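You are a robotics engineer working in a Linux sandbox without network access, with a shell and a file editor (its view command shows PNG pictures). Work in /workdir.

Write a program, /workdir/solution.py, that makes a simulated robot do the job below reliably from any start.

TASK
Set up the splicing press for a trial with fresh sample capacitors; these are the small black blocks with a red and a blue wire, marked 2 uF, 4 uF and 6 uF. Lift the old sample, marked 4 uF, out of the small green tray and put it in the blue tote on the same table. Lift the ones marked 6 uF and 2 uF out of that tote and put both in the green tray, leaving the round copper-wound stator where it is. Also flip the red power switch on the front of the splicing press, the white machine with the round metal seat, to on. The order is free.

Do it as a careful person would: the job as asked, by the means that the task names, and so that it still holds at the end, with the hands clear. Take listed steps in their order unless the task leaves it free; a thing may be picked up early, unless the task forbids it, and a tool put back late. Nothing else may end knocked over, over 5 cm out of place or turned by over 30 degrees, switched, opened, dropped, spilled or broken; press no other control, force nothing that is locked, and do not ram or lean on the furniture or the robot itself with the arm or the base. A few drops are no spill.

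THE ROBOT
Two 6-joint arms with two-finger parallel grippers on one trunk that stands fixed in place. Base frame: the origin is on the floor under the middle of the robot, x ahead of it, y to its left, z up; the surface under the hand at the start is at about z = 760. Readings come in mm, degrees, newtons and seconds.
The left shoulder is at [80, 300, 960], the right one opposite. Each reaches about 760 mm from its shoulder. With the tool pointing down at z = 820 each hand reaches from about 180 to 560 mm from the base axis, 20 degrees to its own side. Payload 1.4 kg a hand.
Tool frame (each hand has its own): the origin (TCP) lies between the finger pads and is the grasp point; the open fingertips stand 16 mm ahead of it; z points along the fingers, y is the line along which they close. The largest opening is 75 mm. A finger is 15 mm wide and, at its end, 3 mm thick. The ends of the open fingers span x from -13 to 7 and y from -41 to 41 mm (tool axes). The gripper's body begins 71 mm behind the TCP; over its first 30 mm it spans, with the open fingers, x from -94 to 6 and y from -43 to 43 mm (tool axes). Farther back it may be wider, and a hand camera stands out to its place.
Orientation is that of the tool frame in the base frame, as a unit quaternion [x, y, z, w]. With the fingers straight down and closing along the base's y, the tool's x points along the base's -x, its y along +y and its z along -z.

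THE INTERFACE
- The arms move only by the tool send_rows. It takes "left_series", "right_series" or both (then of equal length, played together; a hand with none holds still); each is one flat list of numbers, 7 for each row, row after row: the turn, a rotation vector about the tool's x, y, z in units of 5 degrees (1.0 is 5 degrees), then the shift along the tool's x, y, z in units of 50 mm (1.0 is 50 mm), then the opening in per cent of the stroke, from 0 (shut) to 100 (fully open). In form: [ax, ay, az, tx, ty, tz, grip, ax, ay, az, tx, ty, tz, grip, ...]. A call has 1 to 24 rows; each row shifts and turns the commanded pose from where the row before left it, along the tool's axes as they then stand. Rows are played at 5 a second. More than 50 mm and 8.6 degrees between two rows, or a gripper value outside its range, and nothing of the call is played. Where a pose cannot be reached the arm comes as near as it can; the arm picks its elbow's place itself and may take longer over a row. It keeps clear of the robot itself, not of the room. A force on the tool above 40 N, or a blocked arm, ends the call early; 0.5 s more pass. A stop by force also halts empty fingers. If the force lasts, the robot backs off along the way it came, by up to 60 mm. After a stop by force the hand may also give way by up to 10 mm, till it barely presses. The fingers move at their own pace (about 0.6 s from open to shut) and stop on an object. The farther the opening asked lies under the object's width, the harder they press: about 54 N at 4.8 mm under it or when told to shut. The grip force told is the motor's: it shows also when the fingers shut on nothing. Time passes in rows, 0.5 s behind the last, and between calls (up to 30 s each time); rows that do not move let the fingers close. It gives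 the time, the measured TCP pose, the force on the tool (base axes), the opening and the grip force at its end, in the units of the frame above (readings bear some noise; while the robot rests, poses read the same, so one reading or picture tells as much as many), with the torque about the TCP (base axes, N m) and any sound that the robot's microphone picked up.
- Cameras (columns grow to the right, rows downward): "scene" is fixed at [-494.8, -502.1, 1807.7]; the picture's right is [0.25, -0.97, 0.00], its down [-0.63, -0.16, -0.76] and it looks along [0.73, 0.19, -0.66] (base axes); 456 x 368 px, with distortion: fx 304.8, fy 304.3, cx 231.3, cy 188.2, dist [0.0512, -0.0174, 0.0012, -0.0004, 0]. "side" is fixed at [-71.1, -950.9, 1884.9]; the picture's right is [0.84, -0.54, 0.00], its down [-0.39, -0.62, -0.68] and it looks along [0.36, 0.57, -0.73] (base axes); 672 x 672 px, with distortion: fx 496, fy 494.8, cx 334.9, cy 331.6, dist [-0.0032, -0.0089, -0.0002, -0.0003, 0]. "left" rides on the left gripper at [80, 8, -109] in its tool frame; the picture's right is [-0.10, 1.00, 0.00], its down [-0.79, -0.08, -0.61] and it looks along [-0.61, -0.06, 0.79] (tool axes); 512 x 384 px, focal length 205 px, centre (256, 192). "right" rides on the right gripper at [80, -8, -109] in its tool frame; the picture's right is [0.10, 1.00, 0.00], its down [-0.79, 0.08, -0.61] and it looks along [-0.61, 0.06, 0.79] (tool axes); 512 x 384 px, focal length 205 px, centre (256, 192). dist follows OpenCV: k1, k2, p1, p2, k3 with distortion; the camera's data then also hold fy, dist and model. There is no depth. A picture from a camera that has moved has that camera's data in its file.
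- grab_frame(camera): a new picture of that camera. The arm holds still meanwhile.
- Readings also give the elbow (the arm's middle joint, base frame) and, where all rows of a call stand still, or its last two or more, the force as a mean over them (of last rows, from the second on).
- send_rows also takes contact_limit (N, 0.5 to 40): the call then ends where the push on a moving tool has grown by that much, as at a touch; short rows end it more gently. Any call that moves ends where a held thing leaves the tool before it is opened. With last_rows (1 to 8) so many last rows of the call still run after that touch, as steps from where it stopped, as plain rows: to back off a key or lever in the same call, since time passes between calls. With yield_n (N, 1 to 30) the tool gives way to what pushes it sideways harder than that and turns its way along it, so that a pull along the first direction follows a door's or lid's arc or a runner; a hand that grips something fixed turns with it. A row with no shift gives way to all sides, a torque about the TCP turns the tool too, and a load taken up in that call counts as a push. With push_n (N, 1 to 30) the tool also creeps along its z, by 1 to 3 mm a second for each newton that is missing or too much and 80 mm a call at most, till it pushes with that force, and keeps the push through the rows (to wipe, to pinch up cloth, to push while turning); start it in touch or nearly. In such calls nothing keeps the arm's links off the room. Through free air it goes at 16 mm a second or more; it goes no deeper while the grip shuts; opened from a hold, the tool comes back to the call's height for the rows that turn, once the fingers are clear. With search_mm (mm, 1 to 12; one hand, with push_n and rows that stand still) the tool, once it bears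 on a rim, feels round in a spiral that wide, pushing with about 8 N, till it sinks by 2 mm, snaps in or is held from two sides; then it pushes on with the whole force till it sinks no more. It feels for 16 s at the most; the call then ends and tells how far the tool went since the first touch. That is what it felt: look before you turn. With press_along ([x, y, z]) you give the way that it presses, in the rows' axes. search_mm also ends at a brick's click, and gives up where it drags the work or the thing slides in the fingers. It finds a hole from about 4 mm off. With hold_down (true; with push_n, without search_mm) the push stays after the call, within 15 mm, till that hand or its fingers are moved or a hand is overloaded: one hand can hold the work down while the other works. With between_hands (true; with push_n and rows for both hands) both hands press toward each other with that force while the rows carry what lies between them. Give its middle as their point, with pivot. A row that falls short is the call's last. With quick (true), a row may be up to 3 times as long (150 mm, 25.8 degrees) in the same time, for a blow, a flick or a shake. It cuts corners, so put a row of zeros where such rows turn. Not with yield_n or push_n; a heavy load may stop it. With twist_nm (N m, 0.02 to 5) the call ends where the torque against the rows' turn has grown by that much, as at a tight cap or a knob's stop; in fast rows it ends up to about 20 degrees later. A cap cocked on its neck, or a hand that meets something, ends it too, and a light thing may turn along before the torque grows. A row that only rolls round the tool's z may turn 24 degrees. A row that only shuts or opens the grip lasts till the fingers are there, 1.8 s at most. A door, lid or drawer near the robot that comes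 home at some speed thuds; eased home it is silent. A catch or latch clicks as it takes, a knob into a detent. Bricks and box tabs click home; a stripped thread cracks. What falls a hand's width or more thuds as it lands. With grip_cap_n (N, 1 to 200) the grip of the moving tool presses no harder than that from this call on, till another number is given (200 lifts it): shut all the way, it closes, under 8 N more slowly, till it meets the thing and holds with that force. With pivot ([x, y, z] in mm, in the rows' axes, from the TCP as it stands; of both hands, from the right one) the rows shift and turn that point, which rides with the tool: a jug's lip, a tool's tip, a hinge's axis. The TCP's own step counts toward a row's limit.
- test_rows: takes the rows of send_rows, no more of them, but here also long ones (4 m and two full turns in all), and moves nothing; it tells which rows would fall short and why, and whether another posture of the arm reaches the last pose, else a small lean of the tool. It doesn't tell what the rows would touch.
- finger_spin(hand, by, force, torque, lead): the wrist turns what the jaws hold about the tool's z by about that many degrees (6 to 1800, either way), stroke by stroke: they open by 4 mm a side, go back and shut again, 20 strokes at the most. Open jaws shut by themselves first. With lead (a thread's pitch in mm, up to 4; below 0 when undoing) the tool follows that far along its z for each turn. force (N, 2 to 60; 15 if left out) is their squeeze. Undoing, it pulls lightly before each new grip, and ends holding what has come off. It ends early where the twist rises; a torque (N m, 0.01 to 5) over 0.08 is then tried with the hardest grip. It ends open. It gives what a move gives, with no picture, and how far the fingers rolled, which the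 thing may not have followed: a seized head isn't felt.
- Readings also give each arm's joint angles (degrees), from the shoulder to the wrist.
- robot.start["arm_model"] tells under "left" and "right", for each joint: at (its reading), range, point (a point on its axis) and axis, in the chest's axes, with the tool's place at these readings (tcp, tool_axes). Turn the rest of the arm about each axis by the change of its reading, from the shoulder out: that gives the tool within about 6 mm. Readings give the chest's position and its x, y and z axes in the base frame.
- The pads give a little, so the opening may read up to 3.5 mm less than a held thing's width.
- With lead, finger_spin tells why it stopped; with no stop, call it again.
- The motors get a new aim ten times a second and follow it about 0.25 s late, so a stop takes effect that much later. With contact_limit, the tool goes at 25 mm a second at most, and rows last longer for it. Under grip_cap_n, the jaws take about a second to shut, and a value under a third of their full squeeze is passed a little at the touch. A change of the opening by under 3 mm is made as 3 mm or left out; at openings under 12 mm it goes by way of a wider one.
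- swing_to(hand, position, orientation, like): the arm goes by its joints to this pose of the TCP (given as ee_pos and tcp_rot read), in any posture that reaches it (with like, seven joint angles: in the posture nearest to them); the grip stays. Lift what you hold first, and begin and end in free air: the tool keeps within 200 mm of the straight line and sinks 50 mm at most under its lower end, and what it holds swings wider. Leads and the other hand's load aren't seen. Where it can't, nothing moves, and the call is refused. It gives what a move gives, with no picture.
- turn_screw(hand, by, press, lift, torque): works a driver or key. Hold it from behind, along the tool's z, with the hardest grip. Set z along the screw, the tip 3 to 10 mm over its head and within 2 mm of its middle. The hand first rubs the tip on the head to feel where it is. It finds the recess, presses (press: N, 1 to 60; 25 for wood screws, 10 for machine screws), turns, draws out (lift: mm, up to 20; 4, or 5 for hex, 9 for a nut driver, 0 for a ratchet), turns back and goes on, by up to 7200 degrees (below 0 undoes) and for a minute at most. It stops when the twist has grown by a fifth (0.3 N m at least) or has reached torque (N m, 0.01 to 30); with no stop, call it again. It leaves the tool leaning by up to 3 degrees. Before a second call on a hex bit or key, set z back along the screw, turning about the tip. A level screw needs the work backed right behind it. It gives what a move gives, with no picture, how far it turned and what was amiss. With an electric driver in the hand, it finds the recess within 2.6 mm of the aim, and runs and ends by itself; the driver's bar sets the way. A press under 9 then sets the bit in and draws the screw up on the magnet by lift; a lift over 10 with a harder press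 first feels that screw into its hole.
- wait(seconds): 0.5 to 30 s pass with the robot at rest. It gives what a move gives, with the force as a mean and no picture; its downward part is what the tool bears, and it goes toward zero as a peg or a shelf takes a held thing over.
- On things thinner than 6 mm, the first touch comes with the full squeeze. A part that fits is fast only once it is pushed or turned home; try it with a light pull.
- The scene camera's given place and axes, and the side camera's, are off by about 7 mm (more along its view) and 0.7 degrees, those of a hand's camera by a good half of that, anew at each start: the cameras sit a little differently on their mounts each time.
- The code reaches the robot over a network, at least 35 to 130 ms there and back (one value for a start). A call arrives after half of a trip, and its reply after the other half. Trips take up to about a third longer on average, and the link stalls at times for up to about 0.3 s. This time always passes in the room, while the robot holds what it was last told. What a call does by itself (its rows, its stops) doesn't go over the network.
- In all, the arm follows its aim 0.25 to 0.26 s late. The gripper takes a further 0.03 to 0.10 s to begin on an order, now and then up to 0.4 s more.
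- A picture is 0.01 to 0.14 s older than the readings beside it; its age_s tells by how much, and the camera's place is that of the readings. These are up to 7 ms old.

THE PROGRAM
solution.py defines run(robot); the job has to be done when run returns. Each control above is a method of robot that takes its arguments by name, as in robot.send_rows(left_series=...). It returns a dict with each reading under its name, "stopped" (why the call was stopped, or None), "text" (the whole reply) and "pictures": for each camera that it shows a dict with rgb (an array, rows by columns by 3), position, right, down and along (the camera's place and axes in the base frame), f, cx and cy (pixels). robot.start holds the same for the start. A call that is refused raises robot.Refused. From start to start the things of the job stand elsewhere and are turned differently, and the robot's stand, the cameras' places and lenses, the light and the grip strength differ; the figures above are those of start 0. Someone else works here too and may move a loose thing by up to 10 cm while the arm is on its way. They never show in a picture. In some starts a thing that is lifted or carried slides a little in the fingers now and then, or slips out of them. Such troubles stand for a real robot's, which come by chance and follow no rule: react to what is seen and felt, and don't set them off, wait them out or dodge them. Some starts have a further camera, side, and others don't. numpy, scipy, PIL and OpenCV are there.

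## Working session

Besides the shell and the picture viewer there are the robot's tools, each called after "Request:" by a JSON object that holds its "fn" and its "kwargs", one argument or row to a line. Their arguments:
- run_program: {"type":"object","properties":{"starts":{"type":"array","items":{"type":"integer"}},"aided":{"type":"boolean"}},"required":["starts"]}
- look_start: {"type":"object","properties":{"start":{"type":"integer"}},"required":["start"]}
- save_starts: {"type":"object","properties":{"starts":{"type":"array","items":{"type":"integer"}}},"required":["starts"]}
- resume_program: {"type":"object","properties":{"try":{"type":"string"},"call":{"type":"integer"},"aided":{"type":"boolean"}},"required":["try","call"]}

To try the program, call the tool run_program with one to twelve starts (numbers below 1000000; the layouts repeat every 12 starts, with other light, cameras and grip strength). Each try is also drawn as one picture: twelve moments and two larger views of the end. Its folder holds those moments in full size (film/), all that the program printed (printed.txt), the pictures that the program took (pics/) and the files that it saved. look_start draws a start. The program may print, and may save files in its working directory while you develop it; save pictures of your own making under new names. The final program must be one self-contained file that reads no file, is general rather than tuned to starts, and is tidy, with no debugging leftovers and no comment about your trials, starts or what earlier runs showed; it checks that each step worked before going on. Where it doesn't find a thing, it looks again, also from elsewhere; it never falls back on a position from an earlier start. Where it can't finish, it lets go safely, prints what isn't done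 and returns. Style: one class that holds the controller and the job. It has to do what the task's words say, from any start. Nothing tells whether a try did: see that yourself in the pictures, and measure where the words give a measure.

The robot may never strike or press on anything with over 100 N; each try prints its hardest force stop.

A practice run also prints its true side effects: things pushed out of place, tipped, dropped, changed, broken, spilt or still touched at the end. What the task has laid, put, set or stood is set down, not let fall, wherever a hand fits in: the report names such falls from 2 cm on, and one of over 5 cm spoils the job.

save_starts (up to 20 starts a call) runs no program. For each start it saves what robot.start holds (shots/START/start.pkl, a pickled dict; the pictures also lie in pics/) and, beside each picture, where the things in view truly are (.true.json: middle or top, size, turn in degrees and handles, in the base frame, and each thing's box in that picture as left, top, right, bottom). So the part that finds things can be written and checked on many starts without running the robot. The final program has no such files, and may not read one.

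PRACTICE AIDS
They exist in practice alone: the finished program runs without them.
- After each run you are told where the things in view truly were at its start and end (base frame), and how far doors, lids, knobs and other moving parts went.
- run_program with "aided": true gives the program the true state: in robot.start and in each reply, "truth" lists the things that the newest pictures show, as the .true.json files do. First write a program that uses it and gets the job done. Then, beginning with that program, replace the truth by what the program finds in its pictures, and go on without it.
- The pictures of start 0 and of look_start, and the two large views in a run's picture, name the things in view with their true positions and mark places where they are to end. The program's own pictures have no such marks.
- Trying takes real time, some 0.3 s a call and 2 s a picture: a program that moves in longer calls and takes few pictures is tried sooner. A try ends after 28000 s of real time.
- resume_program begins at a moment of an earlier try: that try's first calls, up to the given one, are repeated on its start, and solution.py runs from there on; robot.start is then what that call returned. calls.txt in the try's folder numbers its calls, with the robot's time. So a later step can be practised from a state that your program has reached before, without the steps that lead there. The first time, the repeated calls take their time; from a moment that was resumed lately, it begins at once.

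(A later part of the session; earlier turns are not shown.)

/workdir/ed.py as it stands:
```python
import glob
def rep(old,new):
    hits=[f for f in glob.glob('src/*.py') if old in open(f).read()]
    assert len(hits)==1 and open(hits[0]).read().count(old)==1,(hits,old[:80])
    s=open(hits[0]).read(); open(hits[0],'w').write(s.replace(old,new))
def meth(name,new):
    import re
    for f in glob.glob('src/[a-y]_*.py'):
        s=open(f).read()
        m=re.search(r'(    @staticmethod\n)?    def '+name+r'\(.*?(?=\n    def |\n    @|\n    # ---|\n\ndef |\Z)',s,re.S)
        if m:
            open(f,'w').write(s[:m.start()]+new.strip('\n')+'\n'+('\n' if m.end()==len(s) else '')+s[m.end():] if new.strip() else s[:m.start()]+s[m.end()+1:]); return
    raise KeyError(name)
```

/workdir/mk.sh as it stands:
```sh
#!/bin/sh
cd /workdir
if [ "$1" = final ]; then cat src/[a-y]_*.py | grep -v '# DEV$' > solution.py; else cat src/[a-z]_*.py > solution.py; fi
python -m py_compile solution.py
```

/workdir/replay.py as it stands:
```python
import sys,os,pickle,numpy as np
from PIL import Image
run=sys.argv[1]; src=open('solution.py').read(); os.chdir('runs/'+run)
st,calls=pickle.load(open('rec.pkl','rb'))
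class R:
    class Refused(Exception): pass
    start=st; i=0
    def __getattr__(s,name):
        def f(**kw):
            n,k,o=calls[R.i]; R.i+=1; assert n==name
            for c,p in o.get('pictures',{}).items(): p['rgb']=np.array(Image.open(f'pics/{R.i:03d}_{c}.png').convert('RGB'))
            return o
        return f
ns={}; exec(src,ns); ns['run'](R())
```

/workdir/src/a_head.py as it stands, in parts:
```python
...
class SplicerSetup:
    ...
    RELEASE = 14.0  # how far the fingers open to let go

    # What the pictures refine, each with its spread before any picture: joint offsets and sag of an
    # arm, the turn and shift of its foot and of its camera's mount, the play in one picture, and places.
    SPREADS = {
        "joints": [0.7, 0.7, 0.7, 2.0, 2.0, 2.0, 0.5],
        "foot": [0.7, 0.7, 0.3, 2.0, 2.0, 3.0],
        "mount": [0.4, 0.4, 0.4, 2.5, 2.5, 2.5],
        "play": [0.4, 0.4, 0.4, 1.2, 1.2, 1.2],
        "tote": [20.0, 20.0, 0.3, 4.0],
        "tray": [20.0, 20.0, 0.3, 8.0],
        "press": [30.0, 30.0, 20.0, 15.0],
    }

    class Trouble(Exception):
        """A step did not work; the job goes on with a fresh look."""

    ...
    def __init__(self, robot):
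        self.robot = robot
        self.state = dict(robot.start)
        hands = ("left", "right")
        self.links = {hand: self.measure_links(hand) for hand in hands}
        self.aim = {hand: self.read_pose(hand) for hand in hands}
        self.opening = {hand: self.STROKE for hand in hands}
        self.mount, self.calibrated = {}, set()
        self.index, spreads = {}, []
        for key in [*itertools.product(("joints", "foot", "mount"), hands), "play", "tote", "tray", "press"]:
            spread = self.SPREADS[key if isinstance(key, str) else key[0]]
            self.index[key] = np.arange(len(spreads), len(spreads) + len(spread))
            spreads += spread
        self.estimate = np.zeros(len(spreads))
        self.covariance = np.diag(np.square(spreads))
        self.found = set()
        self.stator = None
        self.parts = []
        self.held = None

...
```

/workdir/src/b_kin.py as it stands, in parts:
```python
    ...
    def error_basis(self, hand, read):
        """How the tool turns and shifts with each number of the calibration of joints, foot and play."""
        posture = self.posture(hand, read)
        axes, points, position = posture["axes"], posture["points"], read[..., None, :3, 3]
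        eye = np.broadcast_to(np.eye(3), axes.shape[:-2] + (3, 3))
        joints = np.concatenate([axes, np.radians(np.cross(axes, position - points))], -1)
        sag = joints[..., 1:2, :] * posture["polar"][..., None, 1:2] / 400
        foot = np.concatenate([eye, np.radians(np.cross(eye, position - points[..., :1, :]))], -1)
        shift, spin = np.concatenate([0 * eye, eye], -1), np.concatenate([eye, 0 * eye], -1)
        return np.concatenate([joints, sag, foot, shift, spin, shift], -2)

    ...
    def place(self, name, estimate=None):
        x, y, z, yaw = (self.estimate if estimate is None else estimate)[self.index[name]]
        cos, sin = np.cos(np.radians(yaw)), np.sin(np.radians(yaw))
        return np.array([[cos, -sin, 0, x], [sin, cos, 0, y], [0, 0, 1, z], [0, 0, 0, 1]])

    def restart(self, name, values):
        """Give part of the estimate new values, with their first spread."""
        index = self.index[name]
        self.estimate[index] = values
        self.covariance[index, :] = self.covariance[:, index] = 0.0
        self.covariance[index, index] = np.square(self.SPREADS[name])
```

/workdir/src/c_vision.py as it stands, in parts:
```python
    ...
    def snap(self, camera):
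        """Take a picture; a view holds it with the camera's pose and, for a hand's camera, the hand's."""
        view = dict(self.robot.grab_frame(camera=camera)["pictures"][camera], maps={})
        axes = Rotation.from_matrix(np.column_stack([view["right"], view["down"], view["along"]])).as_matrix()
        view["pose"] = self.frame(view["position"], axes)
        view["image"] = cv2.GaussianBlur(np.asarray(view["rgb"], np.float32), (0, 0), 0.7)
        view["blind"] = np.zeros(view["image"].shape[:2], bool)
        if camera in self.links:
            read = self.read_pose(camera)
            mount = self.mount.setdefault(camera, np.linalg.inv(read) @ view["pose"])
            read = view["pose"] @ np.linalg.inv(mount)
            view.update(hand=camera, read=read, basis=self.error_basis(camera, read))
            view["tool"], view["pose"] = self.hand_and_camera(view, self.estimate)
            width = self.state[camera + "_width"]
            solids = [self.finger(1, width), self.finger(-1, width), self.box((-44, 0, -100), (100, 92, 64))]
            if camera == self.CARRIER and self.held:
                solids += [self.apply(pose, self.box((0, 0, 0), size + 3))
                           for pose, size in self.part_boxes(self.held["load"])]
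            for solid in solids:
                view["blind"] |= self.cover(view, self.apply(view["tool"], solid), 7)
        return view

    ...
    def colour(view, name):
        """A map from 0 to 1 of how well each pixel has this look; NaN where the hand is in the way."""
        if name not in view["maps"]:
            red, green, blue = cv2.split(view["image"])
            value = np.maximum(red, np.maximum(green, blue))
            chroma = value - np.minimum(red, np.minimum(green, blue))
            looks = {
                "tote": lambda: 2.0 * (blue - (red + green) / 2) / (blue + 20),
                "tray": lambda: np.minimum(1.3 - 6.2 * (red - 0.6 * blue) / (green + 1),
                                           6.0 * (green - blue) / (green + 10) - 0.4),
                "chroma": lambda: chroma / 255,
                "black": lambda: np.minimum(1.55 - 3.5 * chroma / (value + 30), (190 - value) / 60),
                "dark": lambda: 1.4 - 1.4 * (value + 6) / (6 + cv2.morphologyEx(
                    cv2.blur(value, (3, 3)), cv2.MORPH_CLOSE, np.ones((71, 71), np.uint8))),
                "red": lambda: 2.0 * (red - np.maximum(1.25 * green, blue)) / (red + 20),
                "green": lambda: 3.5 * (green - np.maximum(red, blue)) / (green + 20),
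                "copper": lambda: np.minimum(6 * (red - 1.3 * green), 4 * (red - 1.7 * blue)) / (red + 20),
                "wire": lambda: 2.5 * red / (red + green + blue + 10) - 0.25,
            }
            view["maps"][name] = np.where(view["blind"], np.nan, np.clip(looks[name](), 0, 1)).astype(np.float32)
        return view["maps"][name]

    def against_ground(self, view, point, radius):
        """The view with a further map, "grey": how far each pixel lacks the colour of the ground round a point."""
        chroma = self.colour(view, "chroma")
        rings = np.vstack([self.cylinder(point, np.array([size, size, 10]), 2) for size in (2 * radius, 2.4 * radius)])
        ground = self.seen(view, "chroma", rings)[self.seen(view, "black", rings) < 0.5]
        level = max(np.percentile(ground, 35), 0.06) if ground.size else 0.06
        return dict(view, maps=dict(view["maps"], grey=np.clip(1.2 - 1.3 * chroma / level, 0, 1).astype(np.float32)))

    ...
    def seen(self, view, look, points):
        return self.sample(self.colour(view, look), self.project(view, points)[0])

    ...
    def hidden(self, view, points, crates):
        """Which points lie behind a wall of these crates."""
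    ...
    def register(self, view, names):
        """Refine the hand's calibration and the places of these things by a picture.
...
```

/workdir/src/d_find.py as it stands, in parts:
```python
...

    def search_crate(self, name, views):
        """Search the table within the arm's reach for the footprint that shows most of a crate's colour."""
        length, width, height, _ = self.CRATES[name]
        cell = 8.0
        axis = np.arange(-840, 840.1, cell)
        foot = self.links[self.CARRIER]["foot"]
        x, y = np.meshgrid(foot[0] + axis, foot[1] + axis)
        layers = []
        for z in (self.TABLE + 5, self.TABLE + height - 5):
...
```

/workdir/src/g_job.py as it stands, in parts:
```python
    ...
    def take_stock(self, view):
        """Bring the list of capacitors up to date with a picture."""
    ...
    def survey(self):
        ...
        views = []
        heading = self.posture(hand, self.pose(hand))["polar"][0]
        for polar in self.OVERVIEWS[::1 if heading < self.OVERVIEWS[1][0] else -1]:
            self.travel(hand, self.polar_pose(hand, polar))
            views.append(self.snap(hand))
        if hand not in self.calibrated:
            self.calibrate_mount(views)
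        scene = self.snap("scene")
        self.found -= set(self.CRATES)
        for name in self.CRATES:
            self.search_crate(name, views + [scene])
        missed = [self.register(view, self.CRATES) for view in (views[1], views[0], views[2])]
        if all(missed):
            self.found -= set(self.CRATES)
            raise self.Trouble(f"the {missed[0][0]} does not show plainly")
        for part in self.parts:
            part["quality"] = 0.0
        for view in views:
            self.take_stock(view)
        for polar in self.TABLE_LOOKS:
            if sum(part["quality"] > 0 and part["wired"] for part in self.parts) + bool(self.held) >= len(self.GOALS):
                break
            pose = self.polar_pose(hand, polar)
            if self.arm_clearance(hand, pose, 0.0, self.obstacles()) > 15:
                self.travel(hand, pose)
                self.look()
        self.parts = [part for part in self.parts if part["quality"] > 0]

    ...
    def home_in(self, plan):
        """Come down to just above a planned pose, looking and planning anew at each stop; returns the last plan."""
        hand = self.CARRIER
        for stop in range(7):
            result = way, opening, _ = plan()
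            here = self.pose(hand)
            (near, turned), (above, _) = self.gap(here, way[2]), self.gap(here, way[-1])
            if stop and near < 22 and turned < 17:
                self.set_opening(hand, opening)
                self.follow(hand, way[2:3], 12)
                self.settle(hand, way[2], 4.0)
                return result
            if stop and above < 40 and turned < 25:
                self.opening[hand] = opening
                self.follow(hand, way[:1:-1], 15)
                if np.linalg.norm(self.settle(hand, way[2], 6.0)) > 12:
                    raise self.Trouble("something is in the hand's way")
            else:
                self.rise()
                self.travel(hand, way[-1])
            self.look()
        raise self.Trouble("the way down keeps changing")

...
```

```bash
cd /workdir; rm replay.py runs/006_*/*.pkl; cat > e.py <<'E'
from ed import *
rep('"play": [0.4, 0.4, 0.4, 1.2, 1.2, 1.2],','"play": [1.4, 1.4, 1.4, 0.3, 0.3, 0.3, 1.2, 1.2, 1.2],')
rep('[joints, sag, foot, shift, spin, shift]','[joints, sag, foot, shift, joints[..., 3:, :], spin, shift]')
rep('''                "tray": lambda: np.minimum(1.3 - 6.2 * (red - 0.6 * blue) / (green + 1),
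                                           6.0 * (green - blue) / (green + 10) - 0.4),
''','''                "hue": lambda: 0.5 + (blue - red) / (chroma + 8),
                "tray": lambda: np.minimum(0.2 + 3.4 * (looks["hue"]() - view["mat"]),
                                           6.0 * (green - np.maximum(red, blue)) / (green + 10) - 0.3),
''')
rep('''["pictures"][camera], maps={})''','''["pictures"][camera], maps={}, mat=self.mat)''')
rep('''        self.found = set()
''','''        self.found = set()
        self.mat = None  # the hue of the table's green mat, from which the tray's green differs
''')
rep('''    def against_ground(''','''    def mat_hue(self, views):
        hues = np.concatenate([self.colour(view, "hue")[self.colour(view, "green") > 0.6] for view in views])
        return float(np.percentile(hues, 40)) if hues.size else 0.5

    def against_ground(''')
meth('search_crate','''
    def crate_candidates(self, name, views):
        """The footprints within the arm's reach that show most of a crate's colour, the best first."""
        length, width, height, _ = self.CRATES[name]
        cell = 8.0
        axis = np.arange(-840, 840.1, cell)
        foot = self.links[self.CARRIER]["foot"]
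        x, y = np.meshgrid(foot[0] + axis, foot[1] + axis)
        layers = []
        for z in (self.TABLE + 5, self.TABLE + height - 5):
            points = np.stack([x, y, np.full_like(x, z)], -1)
            looks = np.array([self.seen(view, name, points) for view in views])
            for look, view in zip(looks, views):
                look[self.hidden(view, points.reshape(-1, 3), set(self.CRATES) - {name}).reshape(x.shape)] = np.nan
            weights = np.array([1.0 if "hand" in view else 0.3 for view in views])[:, None, None] * np.isfinite(looks)
            layers.append(np.nansum((looks - 0.45) * weights, 0) / (weights.sum(0) + 0.2))
        evidence = np.minimum(*layers).astype(np.float32)
        half = int(np.hypot(length, width) / 2 / cell) + 3
        u, v = np.meshgrid(*[cell * np.arange(-half, half + 1)] * 2)
        ranking = []
        for yaw in np.arange(0.0, 180.0, 4.0):
            cos, sin = np.cos(np.radians(yaw)), np.sin(np.radians(yaw))
            outside = np.maximum(np.abs(u * cos + v * sin) - length / 2, np.abs(v * cos - u * sin) - width / 2)
            footprint = np.clip(0.5 - outside / cell, 0, 1) * np.where(outside < -24, 0.4, 1.0)
            score = cv2.filter2D(evidence, -1, footprint / footprint.sum(), borderType=cv2.BORDER_CONSTANT)
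            spot = np.argmax(score)
            ranking.append((score.flat[spot], x.flat[spot], y.flat[spot], self.TABLE, yaw))
        candidates = []
        for score, *place in sorted(ranking, reverse=True):
            if score > 0 and all(abs((place[3] - other[3] + 90) % 180 - 90) > 15 for other in candidates):
                candidates.append(place)
        return candidates[:4]

    def search_crate(self, name, views):
        """Find a crate in these pictures: of its last place and the likely ones, the one whose outline fits best."""
        candidates = [self.estimate[self.index[name]]] * (name in self.found) + self.crate_candidates(name, views)
        before = best = (self.estimate, self.covariance)
        merit = 12
        for candidate in candidates:
            self.estimate, self.covariance = (each.copy() for each in before)
            self.restart(name, candidate)
            tally = np.zeros(2)
            for view in views:
                self.register(view, [name])
                tally += view["tally"][name]
            self.note("  search", name, np.array(candidate), self.estimate[self.index[name]], tally)  # DEV
            if tally @ (2, -1) > merit:
                merit, best = tally @ (2, -1), (self.estimate, self.covariance)
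                if tally[0] > 0.85 * tally[1]:
                    break
        self.estimate, self.covariance = best
        if best is before:
            raise self.Trouble(f"the {name} is not in sight")
        self.found.add(name)
''')
rep('''        self.found -= set(self.CRATES)
        for name in self.CRATES:
            self.search_crate(name, views + [scene])
        missed = [self.register(view, self.CRATES) for view in (views[1], views[0], views[2])]
        if all(missed):
            self.found -= set(self.CRATES)
            raise self.Trouble(f"the {missed[0][0]} does not show plainly")
        for part in self.parts:
            part["quality"] = 0.0
        for view in views:
            self.take_stock(view)
''','''        self.mat, scene["mat"] = self.mat_hue(views), self.mat_hue([scene])
        views = [dict(views[k], mat=self.mat) for k in (1, 0, 2)]
        for name in self.CRATES:
            self.search_crate(name, views, scene)
        for part in self.parts:
            part["quality"] = 0.0
        for view in views:
            if not self.register(view, self.CRATES):
                self.take_stock(view)
''')
rep("def search_crate(self, name, views):","def search_crate(self, name, views, scene):")
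rep("self.crate_candidates(name, views)\n","self.crate_candidates(name, views + [scene])\n")
rep("above < 40 and turned < 25","above < 80 and turned < 25")
E
python e.py; ./mk.sh
```

```text
(no output)
```

Request:
{"fn": "run_program", "kwargs": {
  "starts": [1,2,8,11,12,19]
}}

```text
start 1: the program ran to its end; ended at 207 s after 127 calls; force stops 0; side effects: none; picture: runs/007_start1/film.png
truly, at the start (base frame, mm): box capacitor middle [564.0, -487.0, 777.0], turned 135.0 degrees; blue tote top [338.0, -602.0, 764.0], turned -40.0 degrees; box capacitor middle [363.0, -655.0, 777.0], turned -46.0 degrees; green pass tray top [571.0, -473.0, 764.0], turned 135.0 degrees; box capacitor middle [239.0, -551.0, 777.0], turned -43.0 degrees; splicing press power switch middle [663.0, -76.0, 1238.0], turned to -0.0 degrees (shut 0.0, open 50.0); green pass tray middle [571.0, -473.0, 785.0], turned 135.0 degrees; crimping ram middle [674.0, -222.0, 1001.0], slid to -0.0 (shut 0.0, open 45.0); tote middle [338.0, -602.0, 815.0], turned -40.0 degrees; unspliced stator middle [462.0, -641.0, 792.0], turned -40.0 degrees; zero button middle [573.0, -177.0, 1245.0], slid to -0.0 (shut 0.0, open 4.0)
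truly, at the end (base frame, mm): box capacitor middle [346.0, -544.0, 777.0], turned 141.0 degrees; blue tote top [338.0, -602.0, 764.0], turned -40.0 degrees; box capacitor middle [597.0, -510.0, 777.0], turned -44.0 degrees; green pass tray top [571.0, -473.0, 764.0], turned 135.0 degrees; box capacitor middle [550.0, -453.0, 777.0], turned -44.0 degrees; splicing press power switch middle [663.0, -76.0, 1252.0], turned to 50.0 degrees (shut 0.0, open 50.0); tote middle [338.0, -602.0, 815.0], turned -40.0 degrees; unspliced stator middle [462.0, -641.0, 792.0], turned -40.0 degrees
truly, parts that move: splicing press power switch turns from 0 (shut) to 50 (open) degrees: -0 at the start, -0 to 50 on the way, 50 at the end; crimping ram slides from 0 (shut) to 45 (open) mm: -0 at the start, -0 to -0 on the way, -0 at the end; zero button slides from 0 (shut) to 4 (open) mm: -0 at the start, -0 to -0 on the way, -0 at the end; splice button slides from 0 (shut) to 4 (open) mm: -0 at the start, -0 to -0 on the way, -0 at the end; stroke button slides from 0 (shut) to 4 (open) mm: -0 at the start, -0 to -0 on the way, -0 at the end; terminal press power switch turns from 0 (shut) to 50 (open) degrees: -0 at the start, -0 to -0 on the way, -0 at the end
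Looking again: something is in the hand's way.
A capacitor is not as it was; choosing anew.
switched True exchanged True

start 2: the program ran to its end; ended at 214 s after 157 calls; force stops 1, the hardest at 40 N; side effects: none; picture: runs/007_start2/film.png
truly, at the start (base frame, mm): box capacitor middle [524.0, -447.0, 777.0], turned 135.0 degrees; blue tote top [332.0, -629.0, 764.0], turned 148.0 degrees; box capacitor middle [300.0, -581.0, 777.0], turned 143.0 degrees; green pass tray top [532.0, -433.0, 764.0], turned 135.0 degrees; box capacitor middle [437.0, -666.0, 777.0], turned 145.0 degrees; splicing press power switch middle [663.0, -76.0, 1238.0], turned to -0.0 degrees (shut 0.0, open 50.0); unspliced stator middle [204.0, -609.0, 792.0], turned 148.0 degrees; tote middle [332.0, -629.0, 815.0], turned 148.0 degrees; green pass tray middle [532.0, -433.0, 785.0], turned 135.0 degrees
truly, at the end (base frame, mm): box capacitor middle [332.0, -688.0, 777.0], turned 149.0 degrees; blue tote top [332.0, -629.0, 764.0], turned 148.0 degrees; box capacitor middle [510.0, -406.0, 777.0], turned -29.0 degrees; green pass tray top [531.0, -433.0, 764.0], turned 135.0 degrees; box capacitor middle [557.0, -446.0, 777.0], turned -28.0 degrees; splicing press power switch middle [663.0, -76.0, 1252.0], turned to 50.0 degrees (shut 0.0, open 50.0); unspliced stator middle [204.0, -609.0, 792.0], turned 148.0 degrees; tote middle [332.0, -629.0, 815.0], turned 148.0 degrees
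truly, parts that move: splicing press power switch turns from 0 (shut) to 50 (open) degrees: -0 at the start, -0 to 50 on the way, 50 at the end; splice button slides from 0 (shut) to 4 (open) mm: -0 at the start, -0 to -0 on the way, -0 at the end; zero button slides from 0 (shut) to 4 (open) mm: -0 at the start, -0 to -0 on the way, -0 at the end; crimping ram slides from 0 (shut) to 45 (open) mm: -0 at the start, -0 to -0 on the way, -0 at the end; stroke button slides from 0 (shut) to 4 (open) mm: -0 at the start, -0 to -0 on the way, -0 at the end; terminal press power switch turns from 0 (shut) to 50 (open) degrees: -0 at the start, -0 to -0 on the way, -0 at the end
Looking again: something is in the hand's way.
Looking again: stopped in row 2 (right hand): the force on the tool passed its limit at 40 N (the readings are from after the stop); the commanded pose is now the measured one.
switched True exchanged True

start 8: the program ran to its end; ended at 132 s after 99 calls; force stops 0; side effects: none; picture: runs/007_start8/film.png
truly, at the start (base frame, mm): box capacitor middle [538.0, -391.0, 777.0], turned 135.0 degrees; blue tote top [326.0, -586.0, 764.0], turned -141.0 degrees; box capacitor middle [270.0, -600.0, 777.0], turned -147.0 degrees; green pass tray top [546.0, -376.0, 764.0], turned 135.0 degrees; box capacitor middle [396.0, -500.0, 777.0], turned -144.0 degrees; splicing press power switch middle [628.0, 30.0, 1238.0], turned to -0.0 degrees (shut 0.0, open 50.0); unspliced stator middle [264.0, -700.0, 792.0], turned -141.0 degrees; tote middle [326.0, -586.0, 815.0], turned -141.0 degrees; green pass tray middle [546.0, -376.0, 785.0], turned 135.0 degrees
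truly, at the end (base frame, mm): box capacitor middle [377.0, -617.0, 777.0], turned -154.0 degrees; blue tote top [326.0, -586.0, 764.0], turned -141.0 degrees; box capacitor middle [565.0, -395.0, 777.0], turned -45.0 degrees; green pass tray top [545.0, -377.0, 764.0], turned 135.0 degrees; box capacitor middle [520.0, -335.0, 777.0], turned 150.0 degrees; splicing press power switch middle [628.0, 30.0, 1252.0], turned to 50.0 degrees (shut 0.0, open 50.0); green pass tray middle [545.0, -377.0, 785.0], turned 135.0 degrees; tote middle [326.0, -586.0, 815.0], turned -141.0 degrees; unspliced stator middle [264.0, -700.0, 792.0], turned -141.0 degrees; crimping ram middle [639.0, -116.0, 1001.0], slid to -0.0 (shut 0.0, open 45.0); packed carton middle [809.0, -625.0, 970.0], turned 129.0 degrees; packed carton middle [802.0, -618.0, 1110.0], turned 136.0 degrees; zero button middle [538.0, -71.0, 1245.0], slid to -0.0 (shut 0.0, open 4.0)
truly, parts that move: splicing press power switch turns from 0 (shut) to 50 (open) degrees: -0 at the start, -0 to 50 on the way, 50 at the end; zero button slides from 0 (shut) to 4 (open) mm: -0 at the start, -0 to -0 on the way, -0 at the end; splice button slides from 0 (shut) to 4 (open) mm: -0 at the start, -0 to -0 on the way, -0 at the end; crimping ram slides from 0 (shut) to 45 (open) mm: -0 at the start, -0 to -0 on the way, -0 at the end; stroke button slides from 0 (shut) to 4 (open) mm: -0 at the start, -0 to -0 on the way, -0 at the end; terminal press power switch turns from 0 (shut) to 50 (open) degrees: -0 at the start, -0 to -0 on the way, -0 at the end
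switched True exchanged True

start 11: the program ran to its end; ended at 274 s after 205 calls; force stops 1, the hardest at 40 N; side effects: none; picture: runs/007_start11/film.png
truly, at the start (base frame, mm): box capacitor middle [570.0, -422.0, 777.0], turned 135.0 degrees; blue tote top [408.0, -648.0, 764.0], turned 135.0 degrees; box capacitor middle [388.0, -594.0, 777.0], turned 129.0 degrees; green pass tray top [577.0, -408.0, 764.0], turned 135.0 degrees; box capacitor middle [502.0, -708.0, 777.0], turned 132.0 degrees; splicing press power switch middle [663.0, -5.0, 1238.0], turned to -0.0 degrees (shut 0.0, open 50.0); unspliced stator middle [288.0, -599.0, 792.0], turned 135.0 degrees; tote middle [408.0, -648.0, 815.0], turned 135.0 degrees
truly, at the end (base frame, mm): box capacitor middle [430.0, -663.0, 777.0], turned -46.0 degrees; blue tote top [408.0, -648.0, 764.0], turned 135.0 degrees; box capacitor middle [599.0, -428.0, 777.0], turned 134.0 degrees; green pass tray top [577.0, -409.0, 764.0], turned 135.0 degrees; box capacitor middle [544.0, -386.0, 777.0], turned 134.0 degrees; splicing press power switch middle [663.0, -5.0, 1252.0], turned to 50.0 degrees (shut 0.0, open 50.0); unspliced stator middle [288.0, -599.0, 792.0], turned 135.0 degrees; tote middle [408.0, -648.0, 815.0], turned 135.0 degrees
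truly, parts that move: splicing press power switch turns from 0 (shut) to 50 (open) degrees: -0 at the start, -0 to 50 on the way, 50 at the end; zero button slides from 0 (shut) to 4 (open) mm: -0 at the start, -0 to -0 on the way, -0 at the end; splice button slides from 0 (shut) to 4 (open) mm: -0 at the start, -0 to -0 on the way, -0 at the end; crimping ram slides from 0 (shut) to 45 (open) mm: -0 at the start, -0 to -0 on the way, -0 at the end; stroke button slides from 0 (shut) to 4 (open) mm: -0 at the start, -0 to -0 on the way, -0 at the end; terminal press power switch turns from 0 (shut) to 50 (open) degrees: -0 at the start, -0 to -0 on the way, -0 at the end
Looking again: stopped in row 9 (right hand): the held thing left the tool; the commanded pose is now the measured one.
Looking again: the way down keeps changing.
Looking again: stopped in row 1 (right hand): the force on the tool passed its limit at 40 N (the readings are from after the stop); the commanded pose is now the measured one.
switched False exchanged True

start 12: the program ran to its end; ended at 340 s after 256 calls; force stops 0; side effects: raw capacitor is still touched; picture: runs/007_start12/film.png
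truly, at the start (base frame, mm): box capacitor middle [447.0, -369.0, 777.0], turned 135.0 degrees; blue tote top [275.0, -622.0, 764.0], turned 35.0 degrees; box capacitor middle [332.0, -611.0, 777.0], turned 29.0 degrees; green pass tray top [454.0, -355.0, 764.0], turned 135.0 degrees; box capacitor middle [199.0, -703.0, 777.0], turned 32.0 degrees; splicing press power switch middle [663.0, -76.0, 1238.0], turned to -0.0 degrees (shut 0.0, open 50.0); green pass tray middle [454.0, -355.0, 785.0], turned 135.0 degrees; unspliced stator middle [345.0, -512.0, 792.0], turned 35.0 degrees; crimping ram middle [674.0, -222.0, 1001.0], slid to -0.0 (shut 0.0, open 45.0); tote middle [275.0, -622.0, 815.0], turned 35.0 degrees; zero button middle [573.0, -177.0, 1245.0], slid to -0.0 (shut 0.0, open 4.0)
truly, at the end (base frame, mm): box capacitor middle [447.0, -369.0, 777.0], turned 135.0 degrees; blue tote top [275.0, -622.0, 764.0], turned 35.0 degrees; box capacitor middle [332.0, -611.0, 777.0], turned 29.0 degrees; green pass tray top [454.0, -355.0, 764.0], turned 135.0 degrees; box capacitor middle [400.0, -318.0, 932.0], turned 118.0 degrees; splicing press power switch middle [663.0, -76.0, 1252.0], turned to 50.0 degrees (shut 0.0, open 50.0); green pass tray middle [454.0, -355.0, 785.0], turned 135.0 degrees; unspliced stator middle [345.0, -512.0, 792.0], turned 35.0 degrees; crimping ram middle [674.0, -222.0, 1001.0], slid to -0.0 (shut 0.0, open 45.0); zero button middle [573.0, -177.0, 1245.0], slid to -0.0 (shut 0.0, open 4.0); tote middle [275.0, -622.0, 815.0], turned 35.0 degrees; splice button middle [623.0, -128.0, 1245.0], slid to -0.0 (shut 0.0, open 4.0)
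truly, parts that move: splicing press power switch turns from 0 (shut) to 50 (open) degrees: -0 at the start, -0 to 50 on the way, 50 at the end; crimping ram slides from 0 (shut) to 45 (open) mm: -0 at the start, -0 to -0 on the way, -0 at the end; zero button slides from 0 (shut) to 4 (open) mm: -0 at the start, -0 to -0 on the way, -0 at the end; splice button slides from 0 (shut) to 4 (open) mm: -0 at the start, -0 to -0 on the way, -0 at the end; stroke button slides from 0 (shut) to 4 (open) mm: -0 at the start, -0 to -0 on the way, -0 at the end; terminal press power switch turns from 0 (shut) to 50 (open) degrees: -0 at the start, -0 to -0 on the way, -0 at the end
Looking again: the capacitor does not show from close by.
Looking again: the capacitor does not show from close by.
Looking again: there is no room in the tray.
Looking again: there is no room in the tray.
Looking again: there is no room in the tray.
Looking again: there is no room in the tray.
Looking again: there is no room in the tray.
Looking again: there is no room in the tray.
Looking again: there is no room in the tray.
Looking again: there is no room in the tray.
Looking again: there is no room in the tray.
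Looking again: there is no room in the tray.
Looking again: there is no room in the tray.
Looking again: there is no room in the tray.
Looking again: there is no room in the tray.
Looking again: there is no room in the tray.
Looking again: there is no room in the tray.
Looking again: there is no room in the tray.
Looking again: there is no room in the tray.
Looking again: there is no room in the tray.
Looking again: there is no room in the tray.
Looking again: there is no room in the tray.
Looking again: there is no room in the tray.
Looking again: there is no room in the tray.
switched True exchanged False

start 19: the program ran to its end; ended at 382 s after 312 calls; force stops 0; side effects: none; picture: runs/007_start19/film.png
truly, at the start (base frame, mm): box capacitor middle [591.0, -335.0, 777.0], turned 135.0 degrees; blue tote top [336.0, -622.0, 764.0], turned 112.0 degrees; box capacitor middle [338.0, -563.0, 777.0], turned 107.0 degrees; green pass tray top [599.0, -321.0, 764.0], turned 135.0 degrees; box capacitor middle [400.0, -712.0, 777.0], turned 109.0 degrees; splicing press power switch middle [698.0, -41.0, 1238.0], turned to -0.0 degrees (shut 0.0, open 50.0); unspliced stator middle [244.0, -529.0, 792.0], turned 113.0 degrees; tote middle [336.0, -622.0, 815.0], turned 112.0 degrees
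truly, at the end (base frame, mm): box capacitor middle [591.0, -329.0, 777.0], turned 127.0 degrees; blue tote top [336.0, -622.0, 764.0], turned 112.0 degrees; box capacitor middle [565.0, -300.0, 777.0], turned 150.0 degrees; green pass tray top [599.0, -322.0, 764.0], turned 135.0 degrees; box capacitor middle [633.0, -374.0, 777.0], turned 136.0 degrees; splicing press power switch middle [698.0, -41.0, 1238.0], turned to 0.1 degrees (shut 0.0, open 50.0); unspliced stator middle [244.0, -529.0, 792.0], turned 113.0 degrees; tote middle [336.0, -622.0, 815.0], turned 112.0 degrees; green pass tray middle [599.0, -322.0, 785.0], turned 135.0 degrees; zero button middle [609.0, -142.0, 1245.0], slid to -0.0 (shut 0.0, open 4.0); crimping ram middle [710.0, -187.0, 1001.0], slid to -0.0 (shut 0.0, open 45.0)
truly, parts that move: splicing press power switch turns from 0 (shut) to 50 (open) degrees: -0 at the start, -0 to 19.5 on the way, 0.1 at the end; zero button slides from 0 (shut) to 4 (open) mm: -0 at the start, -0 to -0 on the way, -0 at the end; splice button slides from 0 (shut) to 4 (open) mm: -0 at the start, -0 to -0 on the way, -0 at the end; crimping ram slides from 0 (shut) to 45 (open) mm: -0 at the start, -0 to -0 on the way, -0 at the end; stroke button slides from 0 (shut) to 4 (open) mm: -0 at the start, -0 to -0 on the way, -0 at the end; terminal press power switch turns from 0 (shut) to 50 (open) degrees: -0 at the start, -0 to -0 on the way, -0 at the end
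Looking again: something is in the hand's way.
Looking again: stopped in row 1 (right hand): the arm was blocked (hand on something outside); the commanded pose is now the measured one.
Looking again: stopped in row 6 (right hand): the arm was blocked; the commanded pose is now the measured one.
Looking again: the capacitor does not get down into the tray.
Looking again: the hand cannot get at a capacitor.
Looking again: the hand cannot get at a capacitor.
Looking again: the tote is not where it was.
Looking again: the hand cannot get at a capacitor.
Looking again: the hand cannot get at a capacitor.
Looking again: the hand cannot get at a capacitor.
Looking again: the hand cannot get at a capacitor.
Looking again: the hand cannot get at a capacitor.
Looking again: the hand cannot get at a capacitor.
Looking again: the hand cannot get at a capacitor.
Looking again: the hand cannot get at a capacitor.
Looking again: the hand cannot get at a capacitor.
Looking again: the hand cannot get at a capacitor.
Looking again: the hand cannot get at a capacitor.
Looking again: the hand cannot get at a capacitor.
Looking again: the capacitor does not show from close by.
Looking again: the hand cannot get at a capacitor.
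Looking again: the hand cannot get at a capacitor.
switched False exchanged False
```

```bash
cd /workdir; for s in 11 19; do echo == $s; awk '/right/{exit} {print}' runs/007_start$s/log.txt | grep -v search| cut -c1-130 | head -24; done; for s in 1 2 11 19; do echo == $s; grep -v -E "part \[|search" runs/007_start$s/log.txt | awk '/right/{f=1} f' | grep -E -B4 "settle \[[^]]*[1-9][0-9]\.|call .*(blocked|force)" | cut -c1-120 | head -40; done
```

```text
== 11
  4.0 switch left 0.0 0.0 0.0 90.0
  7.7 view 4 left [ 592.9  71.9 1216.6] {'press': [167, 176]} False [ 3.4 -96. -31.4] #1
  8.8 view 6 left [ 620.5  50.3 1220.4] {'press': [151, 159]} False [ -2. -62. -27.6] #2
 10.6   settle [ 3.6 -3.6 -3.7] 0.7 [-10.7  5.6 -4.6]
 11.4   settle [-1.  0.3 1.8] 0.5 [-6.6 4.3 -3.2]
 11.4 view 9 left [ 660.  15.8 1210.9] {'press': [127, 133]} False [ -1.7 -12.4 -33. ] #3
 13.1   settle [ 0.5 -2.1 15.8] 3.1 [-6.8 3.2 -4.6]
 13.9   settle [-0.4 -0.8 16. ] 6.4 [-8.  4.5 -5. ]
 14.6   settle [-0.6 -0.7 16. ] 7.5 [-18.6  9. -12.1]
 15.4   settle [-0.1 -1. 15.5] 7.5 [-1.5 2.5 -0.6]
 15.4 view 14 left [ 658.7  16.8 1226.6] {'press': [117, 119]} False [ -1.5 -14.9 -18.7] #4
 17.1 switch left 0.0 0.0 0.0 90.0
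 18.1 view 17 left [ 601.2  69.7 1208. ] {'press': [172, 179]} False [ 1.2 -92.7 -35.9] #5
 19.3 view 19 left [ 624.8  48.2 1217.3] {'press': [145, 152]} False [ -0.4 -61. -26.1] #6
 21.0   settle [ 3.5 -3.8 -4.5] 0.5 [-7.5 3.3 -3.4]
 21.8   settle [ 0.4 0.1 -1.5] 0.5 [-6.  2.9 -3.6]
 21.8 view 22 left [ 658.4  14.5 1213.8] {'press': [125, 131]} False [ -0.4 -13.5 -29.7] #7
 23.5   settle [ 0.5 -1.3 17.8] 3.4 [-9.2 4.5 -5.5]
 24.2   settle [-0.1 -0.1 18.5] 7.1 [-17.2  9.3 -10.3]
 25.2   settle [-0.5 -0.4 18.1] 9.7 [-18.2  8.2 -11.8]
 26.0   settle [-0.1 -0.4 17.6] 9.7 [-3.9 3.4 -1.5]
 26.0 view 27 left [ 657.7  14.7 1224.3] {'press': [119, 121]} False [ 0. -14.8 -21.3] #8
      call 28 ['heard: click']
 27.7 switch left 0.0 0.0 0.0 90.0
== 19
  4.0 switch left 16.9 0.0 20.0 90.0
  7.7 view 4 left [ 647.3  35.4 1203.3] {'press': [140, 144]} False [ -7.7 -99.8 -36.7] #1
  8.9 view 6 left [ 672.7  3.3 1213.9] {'press': [133, 134]} False [ -5.5 -59.6 -26.4] #2
 10.8   settle [ 3.3 -2.6 -5.4] 0.5 [-14.6  7.6 -3.2]
 11.6   settle [-0.7 1.1 0. ] 0.5 [-6.6 4.2 -2. ]
 11.6 view 9 left [ 704.  -33.7 1208.2] {'press': [112, 118]} False [ -1.6 -11.8 -31.1] #3
 13.4   settle [-1.4 1.8 8.9] 1.7 [-8.7 4.5 -3.9]
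 14.2   settle [-3.1 0.9 7.6] 2.5 [ 2.8 -1.3 -1. ]
 15.0   settle [-2.8 1.3 7.4] 2.9 [-2.8 1.9 -3.8]
 15.8   settle [-2.7 1.5 7.1] 3.1 [ 2.1 -1.4 -2.9]
 15.8 view 14 left [ 706.6 -34.6 1230.8] {'press': [95, 97]} None [-2.4 -9.3 -7.8] #4
      call 15 ['heard: click']
 17.3 switch left 18.8 0.0 20.0 90.0
 18.4 view 17 left [ 647.2  19.5 1198.6] {'press': [140, 144]} False [ 1.5 -89.7 -40. ] #5
 19.6 view 19 left [ 671.4  1.7 1213. ] {'press': [135, 135]} False [ -3.4 -60.2 -24.9] #6
 21.4   settle [ 3.4 -0.6 -5.1] 0.4 [-11.6  7.6 -2.8]
 22.1   settle [-0.6 0.7 1.4] 0.2 [-12.4  6.5 -2.3]
 22.1 view 22 left [ 703.6 -33.4 1205.9] {'press': [112, 119]} False [ -1.5 -12.4 -32.3] #7
 23.9   settle [-2.4 1.9 10.7] 1.8 [-7.6 4.4 -3.3]
 24.7   settle [-2.8 1.4 7.7] 2.6 [-9.1 4.5 -5.1]
 25.5   settle [-3.  1.1 7.5] 3.4 [-10.1  3.7 -4.9]
 26.3   settle [-2.3 1.5 6.8] 4.3 [-3.5 2.4 -4.8]
 26.3 view 27 left [ 706.2 -34.6 1230.7] {'press': [98, 99]} None [-2.5 -9.6 -7.7] #8
      call 28 ['heard: click']
== 1
 31.5 grasp 37.2 [180.  0.  7. 14.  9. 30.  0.]
 37.6 view 27 right [ 567.3 -459.1 922.6] {'tote': [28, 40], 'tray': [44, 59]} #9
 37.6 grasp 26.6 [180.  0.  7.  0.  9. 30.  0.]
 40.4   settle [-1.5 2.5 -7.5] 0.8 [ 8.3 -4.  1.9]
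 41.2   settle [ 5.4 -1. 13.6] 0.9 [10.8 -5.  0.1]
 42.1   settle [ -4.8  1.2 -14.8] 1.2 [-13.7  4.3 -0.2]
 42.9   settle [ 5.5 -1.7 17.6] 1.2 [ 0. -1. -0.2]
--
 62.6   settle [ 0.5 0.1 -4.6] 0.4 [-8.8 3.5 -0.3]
 62.6 view 43 right [ 595.8 -449.9 832.4] {'tote': [11, 12], 'tray': [45, 62]} #14
 62.6 grasp 11.0 [180.  0.  7.  0.  9. 30.  0.]
 63.9   settle [-2.1 0.2 -6.3] 0.8 [ 7.1 -1.9 0.8]
 64.7   settle [ 4. -1.6 12.2] 0.9 [10.1 -3.7 -0.3]
 65.7   settle [ -4.9  2.1 -16.8] 1.4 [ 3.5 -1.6 1.6]
 66.5   settle [ 6.6 -2.5 22.4] 1.5 [11.8 -3.4 -1.1]
== 2
 32.1 view 25 right [ 304. -354.9 1054.6] {'tote': [39, 39], 'tray': [38, 38]} #8
 32.1 grasp 29.6 [180. -10.  0. 14.  0. 30. 60.]
 38.1 view 27 right [ 485.5 -407.9 927.4] {'tote': [29, 41], 'tray': [52, 58]} #9
 38.1 grasp 36.8 [180. -10.  0.  0.  0. 30. 60.]
 41.6   settle [ 4.3 -5.2 -19.7] 2.4 [-12.  1.8  4.3]
 42.4   settle [ 0.2 -7.4 -12.8] 5.2 [-14.8  2.6  6.7]
 43.2   settle [ 0.1 -6.2 -12.4] 5.5 [-5.9 0.6 9.1]
 44.0   settle [ 0.1 -5.8 -10.7] 5.8 [-10.  1.6  8.6]
--
 54.1 view 39 right [ 175. -533. 1031.7] {'tote': [55, 60], 'tray': [33, 33]} #12
 54.1 grasp 30.1 [180. -10.  0. 14.  0. 30. 60.]
 59.5 view 41 right [ 483.4 -415.4 909. ] {'tote': [28, 43], 'tray': [51, 59]} #13
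 59.5 grasp 30.5 [180. -10.  0. 14.  0. 30. 60.]
 62.8   settle [-4.5 2.2 17.4] 0.8 [-9.7 3.4 -0.2]
 63.5   settle [ 0.6 0.4 13.8] 0.4 [10.5 -2.9 -0.5]
 64.4   settle [-0.3 0.4 6.8] 0.4 [-1.  0.8 -1.7]
 65.1   settle [-0.4 0.4 6.7] 0.2 [-0.7 0.7 -1.1]
 65.1 view 46 right [ 538.4 -425.8 821.9] {'tote': [21, 24], 'tray': [48, 78]} #14
 65.1 grasp 14.2 [180. -10.  0. 14.  0. 30. 60.]
 66.4   settle [-7.8 3.5 12.7] 1.8 [ 2.1 -2.  1.5]
 67.2   settle [ 6.2 -1.7 17.2] 1.0 [10.8 -1.7 -1.4]
 67.9   settle [-7.  2.3 -9.7] 1.8 [-11.3  2.5 -0.1]
 68.7   settle [ 6. -1.5 16.4] 0.9 [ 7.8 -1. -0.4]
--
 74.6 gripped 37.2 55.3
 77.4 place 13.5 [-28.  53.3] 90 0 0
 81.9 view 59 right [ 337. -658.9 910. ] {'tote': [37, 39], 'tray': [0, 0]} #15
 81.9 place 2.2 [-28.  53.3] 90 0 0
 84.2   settle [-4.6 3.5 16.2] 1.2 [-1.7 1.6 2.7]
 85.0   settle [ 0.5 -4.3 15.7] 0.7 [ 5.7 -6.9 -1.8]
 85.8   settle [-0.4 -1.6 8.2] 0.7 [-3.8 5.3 -2.2]
 86.6   settle [-2.  0.7 5. ] 0.6 [-1.8 2.6 -1.8]
 86.6 view 64 right [ 335.5 -660.8 822.4] {'tote': [24, 24], 'tray': [0, 0]} #16
 86.6 place 2.0 [-28.  53.3] 90 0 0
 87.9   settle [-5.9 3.7 15.7] 1.3 [-1.2 0.1 2. ]
 88.7   settle [ 1. -4. 17.3] 1.0 [ 3.3 -4.2 -1.5]
--
 99.0 view 75 right [ 328.5 -653.  896.2] {'tote': [38, 38], 'tray': [0, 0]} #17
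 99.0 grasp 20.7 [ 0. -20.  0.  0. -9. 30.  0.]
108.9 view 79 right [ 294. -572.  896.9] {'tote': [34, 40], 'tray': [8, 8]} #18
== 11
 69.3   settle [ 0.2 1.9 -1.2] 0.3 [ 6.9 -1.7 1.7]
 69.3 view 68 right [ 598.2 -414.  832.2] {'tote': [0, 0], 'tray': [60, 82]} #21
 69.3 grasp 19.1 [ 0. -20. -7.  0.  0. 30.  0.]
 70.3   settle [1.2 2.4 1.6] 0.8 [ 5.8 -2.5 0.5]
 71.9   settle [ -2.6  1.2 -10.6] 1.0 [-0.7 -0.1 1.4]
--
149.1 view 126 right [ 321.5 -356.6 1062.3] {'tote': [44, 45], 'tray': [37, 38]} #34
149.1 grasp 166.6 [ 0. -30. -7. -14.  9. 12.  0.]
155.2 view 128 right [ 486.5 -649.3 936.1] {'tote': [45, 53], 'tray': [20, 21]} #35
155.2 grasp 152.3 [ 0. -30. -7. -14.  9. 12.  0.]
158.7   settle [ -2.6  1.8 -11.6] 1.1 [-1.6 2.2 0.7]
--
169.4 view 135 right [ 504.3 -643.1 933.7] {'tote': [61, 71], 'tray': [0, 0]} #37
169.4 grasp 151.6 [ 0. -30. -7. -14.  9. 20.  0.]
177.0 view 138 right [ 487.1 -646.1 931.7] {'tote': [48, 49], 'tray': [14, 14]} #38
177.0 grasp 152.3 [ 0. -30. -7. -14.  9. 12.  0.]
180.3   settle [ -3.8  4.2 -14.4] 1.5 [-1.8 2.5 1. ]
181.1   settle [ 6.3 -5. 20.1] 0.9 [ 0.7 0.5 -0.9]
181.9   settle [ -4.4  2.3 -15.2] 1.2 [-5.2 4.2 -0.9]
--
207.2 view 157 right [ 318.9 -355. 1062.5] {'tote': [41, 43], 'tray': [35, 38]} #44
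207.2 grasp 70.4 [ 0. -30. -7. -14.  9. 30.  0.]
213.2 view 159 right [ 471.2 -634.  937.3] {'tote': [50, 53], 'tray': [14, 14]} #45
213.2 grasp 99.5 [ 0. -30. -7.  0.  9. 30.  0.]
217.5   settle [ -1.2  0.6 -10. ] 0.6 [-2.5 2.6 0.3]
--
219.0   settle [ 0.7 -1.2 3.7] 0.5 [-2.4 1.8 -0.5]
219.0 view 163 right [ 498.7 -654.5 825.9] {'tote': [26, 29], 'tray': [0, 0]} #46
219.0 grasp 81.2 [ 0. -30. -14.  0.  9. 30.  0.]
221.0   settle [-0.4 1.1 2.5] 0.7 [ 10.1 -12.2 -1.1]
222.6   settle [ -4.7  4.4 -15.2] 1.3 [-0.6 -0.1 0.9]
      call 166 ['stopped in row 1 (right hand): the force on the tool passed its limit at 40 N (the readings are from af
--
243.1   settle [ 0.4 -1.8 1.3] 0.4 [-3.4 4.  1.6]
243.1 view 179 right [ 502.7 -655.  831.3] {'tote': [27, 34], 'tray': [0, 0]} #51
243.1 grasp 76.2 [ 0. -30. -14.  0.  9. 30.  0.]
245.8   settle [ 1.5 -1.5 -2.4] 0.4 [-4.3 3.2 -0.3]
247.4   settle [ -1.5  0.6 -10. ] 0.6 [0. 0.2 2. ]
== 19
 65.3 view 65 right [ 310.6 -359.8 1062.8] {'tote': [39, 41], 'tray': [30, 31]} #19
 65.3 grasp 44.7 [ 0. -30.  0.  0. -9. 30.  0.]
 69.9 view 67 right [ 615.5 -333.2 917.4] {'tote': [0, 0], 'tray': [47, 47]} #20
 69.9 grasp 34.3 [ 0. -20. -7.  0. -9. 30.  0.]
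 72.8   settle [ 10.3 -2. -84.1] 3.0 [-16.7 -0.5 21. ]
 73.8   settle [ 9.7 -1.5 -77.7] 2.7 [-19.8 -0.5 25.3]
 74.6   settle [ 9.5 -1.4 -77.4] 2.8 [-21.3 -0.1 24.2]
 75.4   settle [ 9.5 -1.4 -77.4] 2.8 [-22.  0.6 24.5]
--
 84.3 view 79 right [ 171.1 -529.8 1058.7] {'tote': [62, 65], 'tray': [16, 17]} #23
 84.3 grasp 53.4 [ 0. -30.  0.  0. -9. 30.  0.]
 91.0 view 81 right [ 615.8 -341.6 932.6] {'tote': [0, 0], 'tray': [45, 45]} #24
 91.0 grasp 33.3 [ 0. -20. -7.  0. -9. 30.  0.]
 93.9   settle [ 5.8  9.2 -92.4] 4.9 [-16.5 -2.7 21.4]
      call 83 ['stopped in row 1 (right hand): the arm was blocked (hand on something outside); the commanded pose is no
--
101.6 view 90 right [ 174.6 -528.1 1044.2] {'tote': [61, 65], 'tray': [15, 16]} #27
101.6 grasp 57.1 [ 0. -30.  7. 14.  9. 30.  0.]
109.7 view 92 right [ 373.9 -565.7 922. ] {'tote': [46, 50], 'tray': [9, 12]} #28
109.7 grasp 49.1 [ 0. -30.  7. 14.  0. 30.  0.]
113.8   settle [-10.4  3.8  5. ] 1.3 [0.2 0.7 2. ]
114.6   settle [ 1.8 -5.6 12.1] 0.6 [ 3.9 -4. -1.5]
115.4   settle [ 0.9 -1.  0.6] 0.5 [ 2.5 -0.4 -3.3]
115.4 view 96 right [ 362.6 -558.6 830.2] {'tote': [28, 30], 'tray': [0, 0]} #29
115.4 grasp 47.2 [ 0. -30.  7. 14.  0. 30.  0.]
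118.0   settle [-8.7 4.  4.9] 1.7 [ 0.7 -3.5 0.4]
118.7   settle [ 0.1 -4.3 11.2] 0.4 [ 3.7 -5.4 -2. ]
119.5   settle [ 1.3 -2.3 1.6] 0.5 [-0.5 3.6 -1.9]
121.3   settle [-11.  4.4  2.8] 1.9 [-1.3 1.6 3.8]
--
127.3 place 50.3 [45. 0.] 90 0 0
130.8 view 107 right [ 607.9 -279.1 920.2] {'tote': [0, 0], 'tray': [35, 35]} #30
130.8 place 71.9 [45. 9.] 105 0 0
133.6   settle [-9.4 2.  2.7] 1.3 [-6.3 1.2 -0.2]
134.4   settle [ 5.1 0.5 18.4] 1.2 [ 7.6 -0.2 -2.1]
135.2   settle [-0.4 -0.2 -0.8] 0.7 [-5.6 1.3 -2.3]
135.2 view 111 right [ 582.8 -278.4 832.4] {'tote': [0, 0], 'tray': [40, 48]} #31
135.2 place 74.6 [45. 9.] 105 0 0
136.6   settle [-7.2 -0.  5.1] 0.9 [1.6 0.4 0.1]
137.4   settle [ 0.7 0.5 13.3] 0.9 [ 7.7 0.3 -2.1]
```

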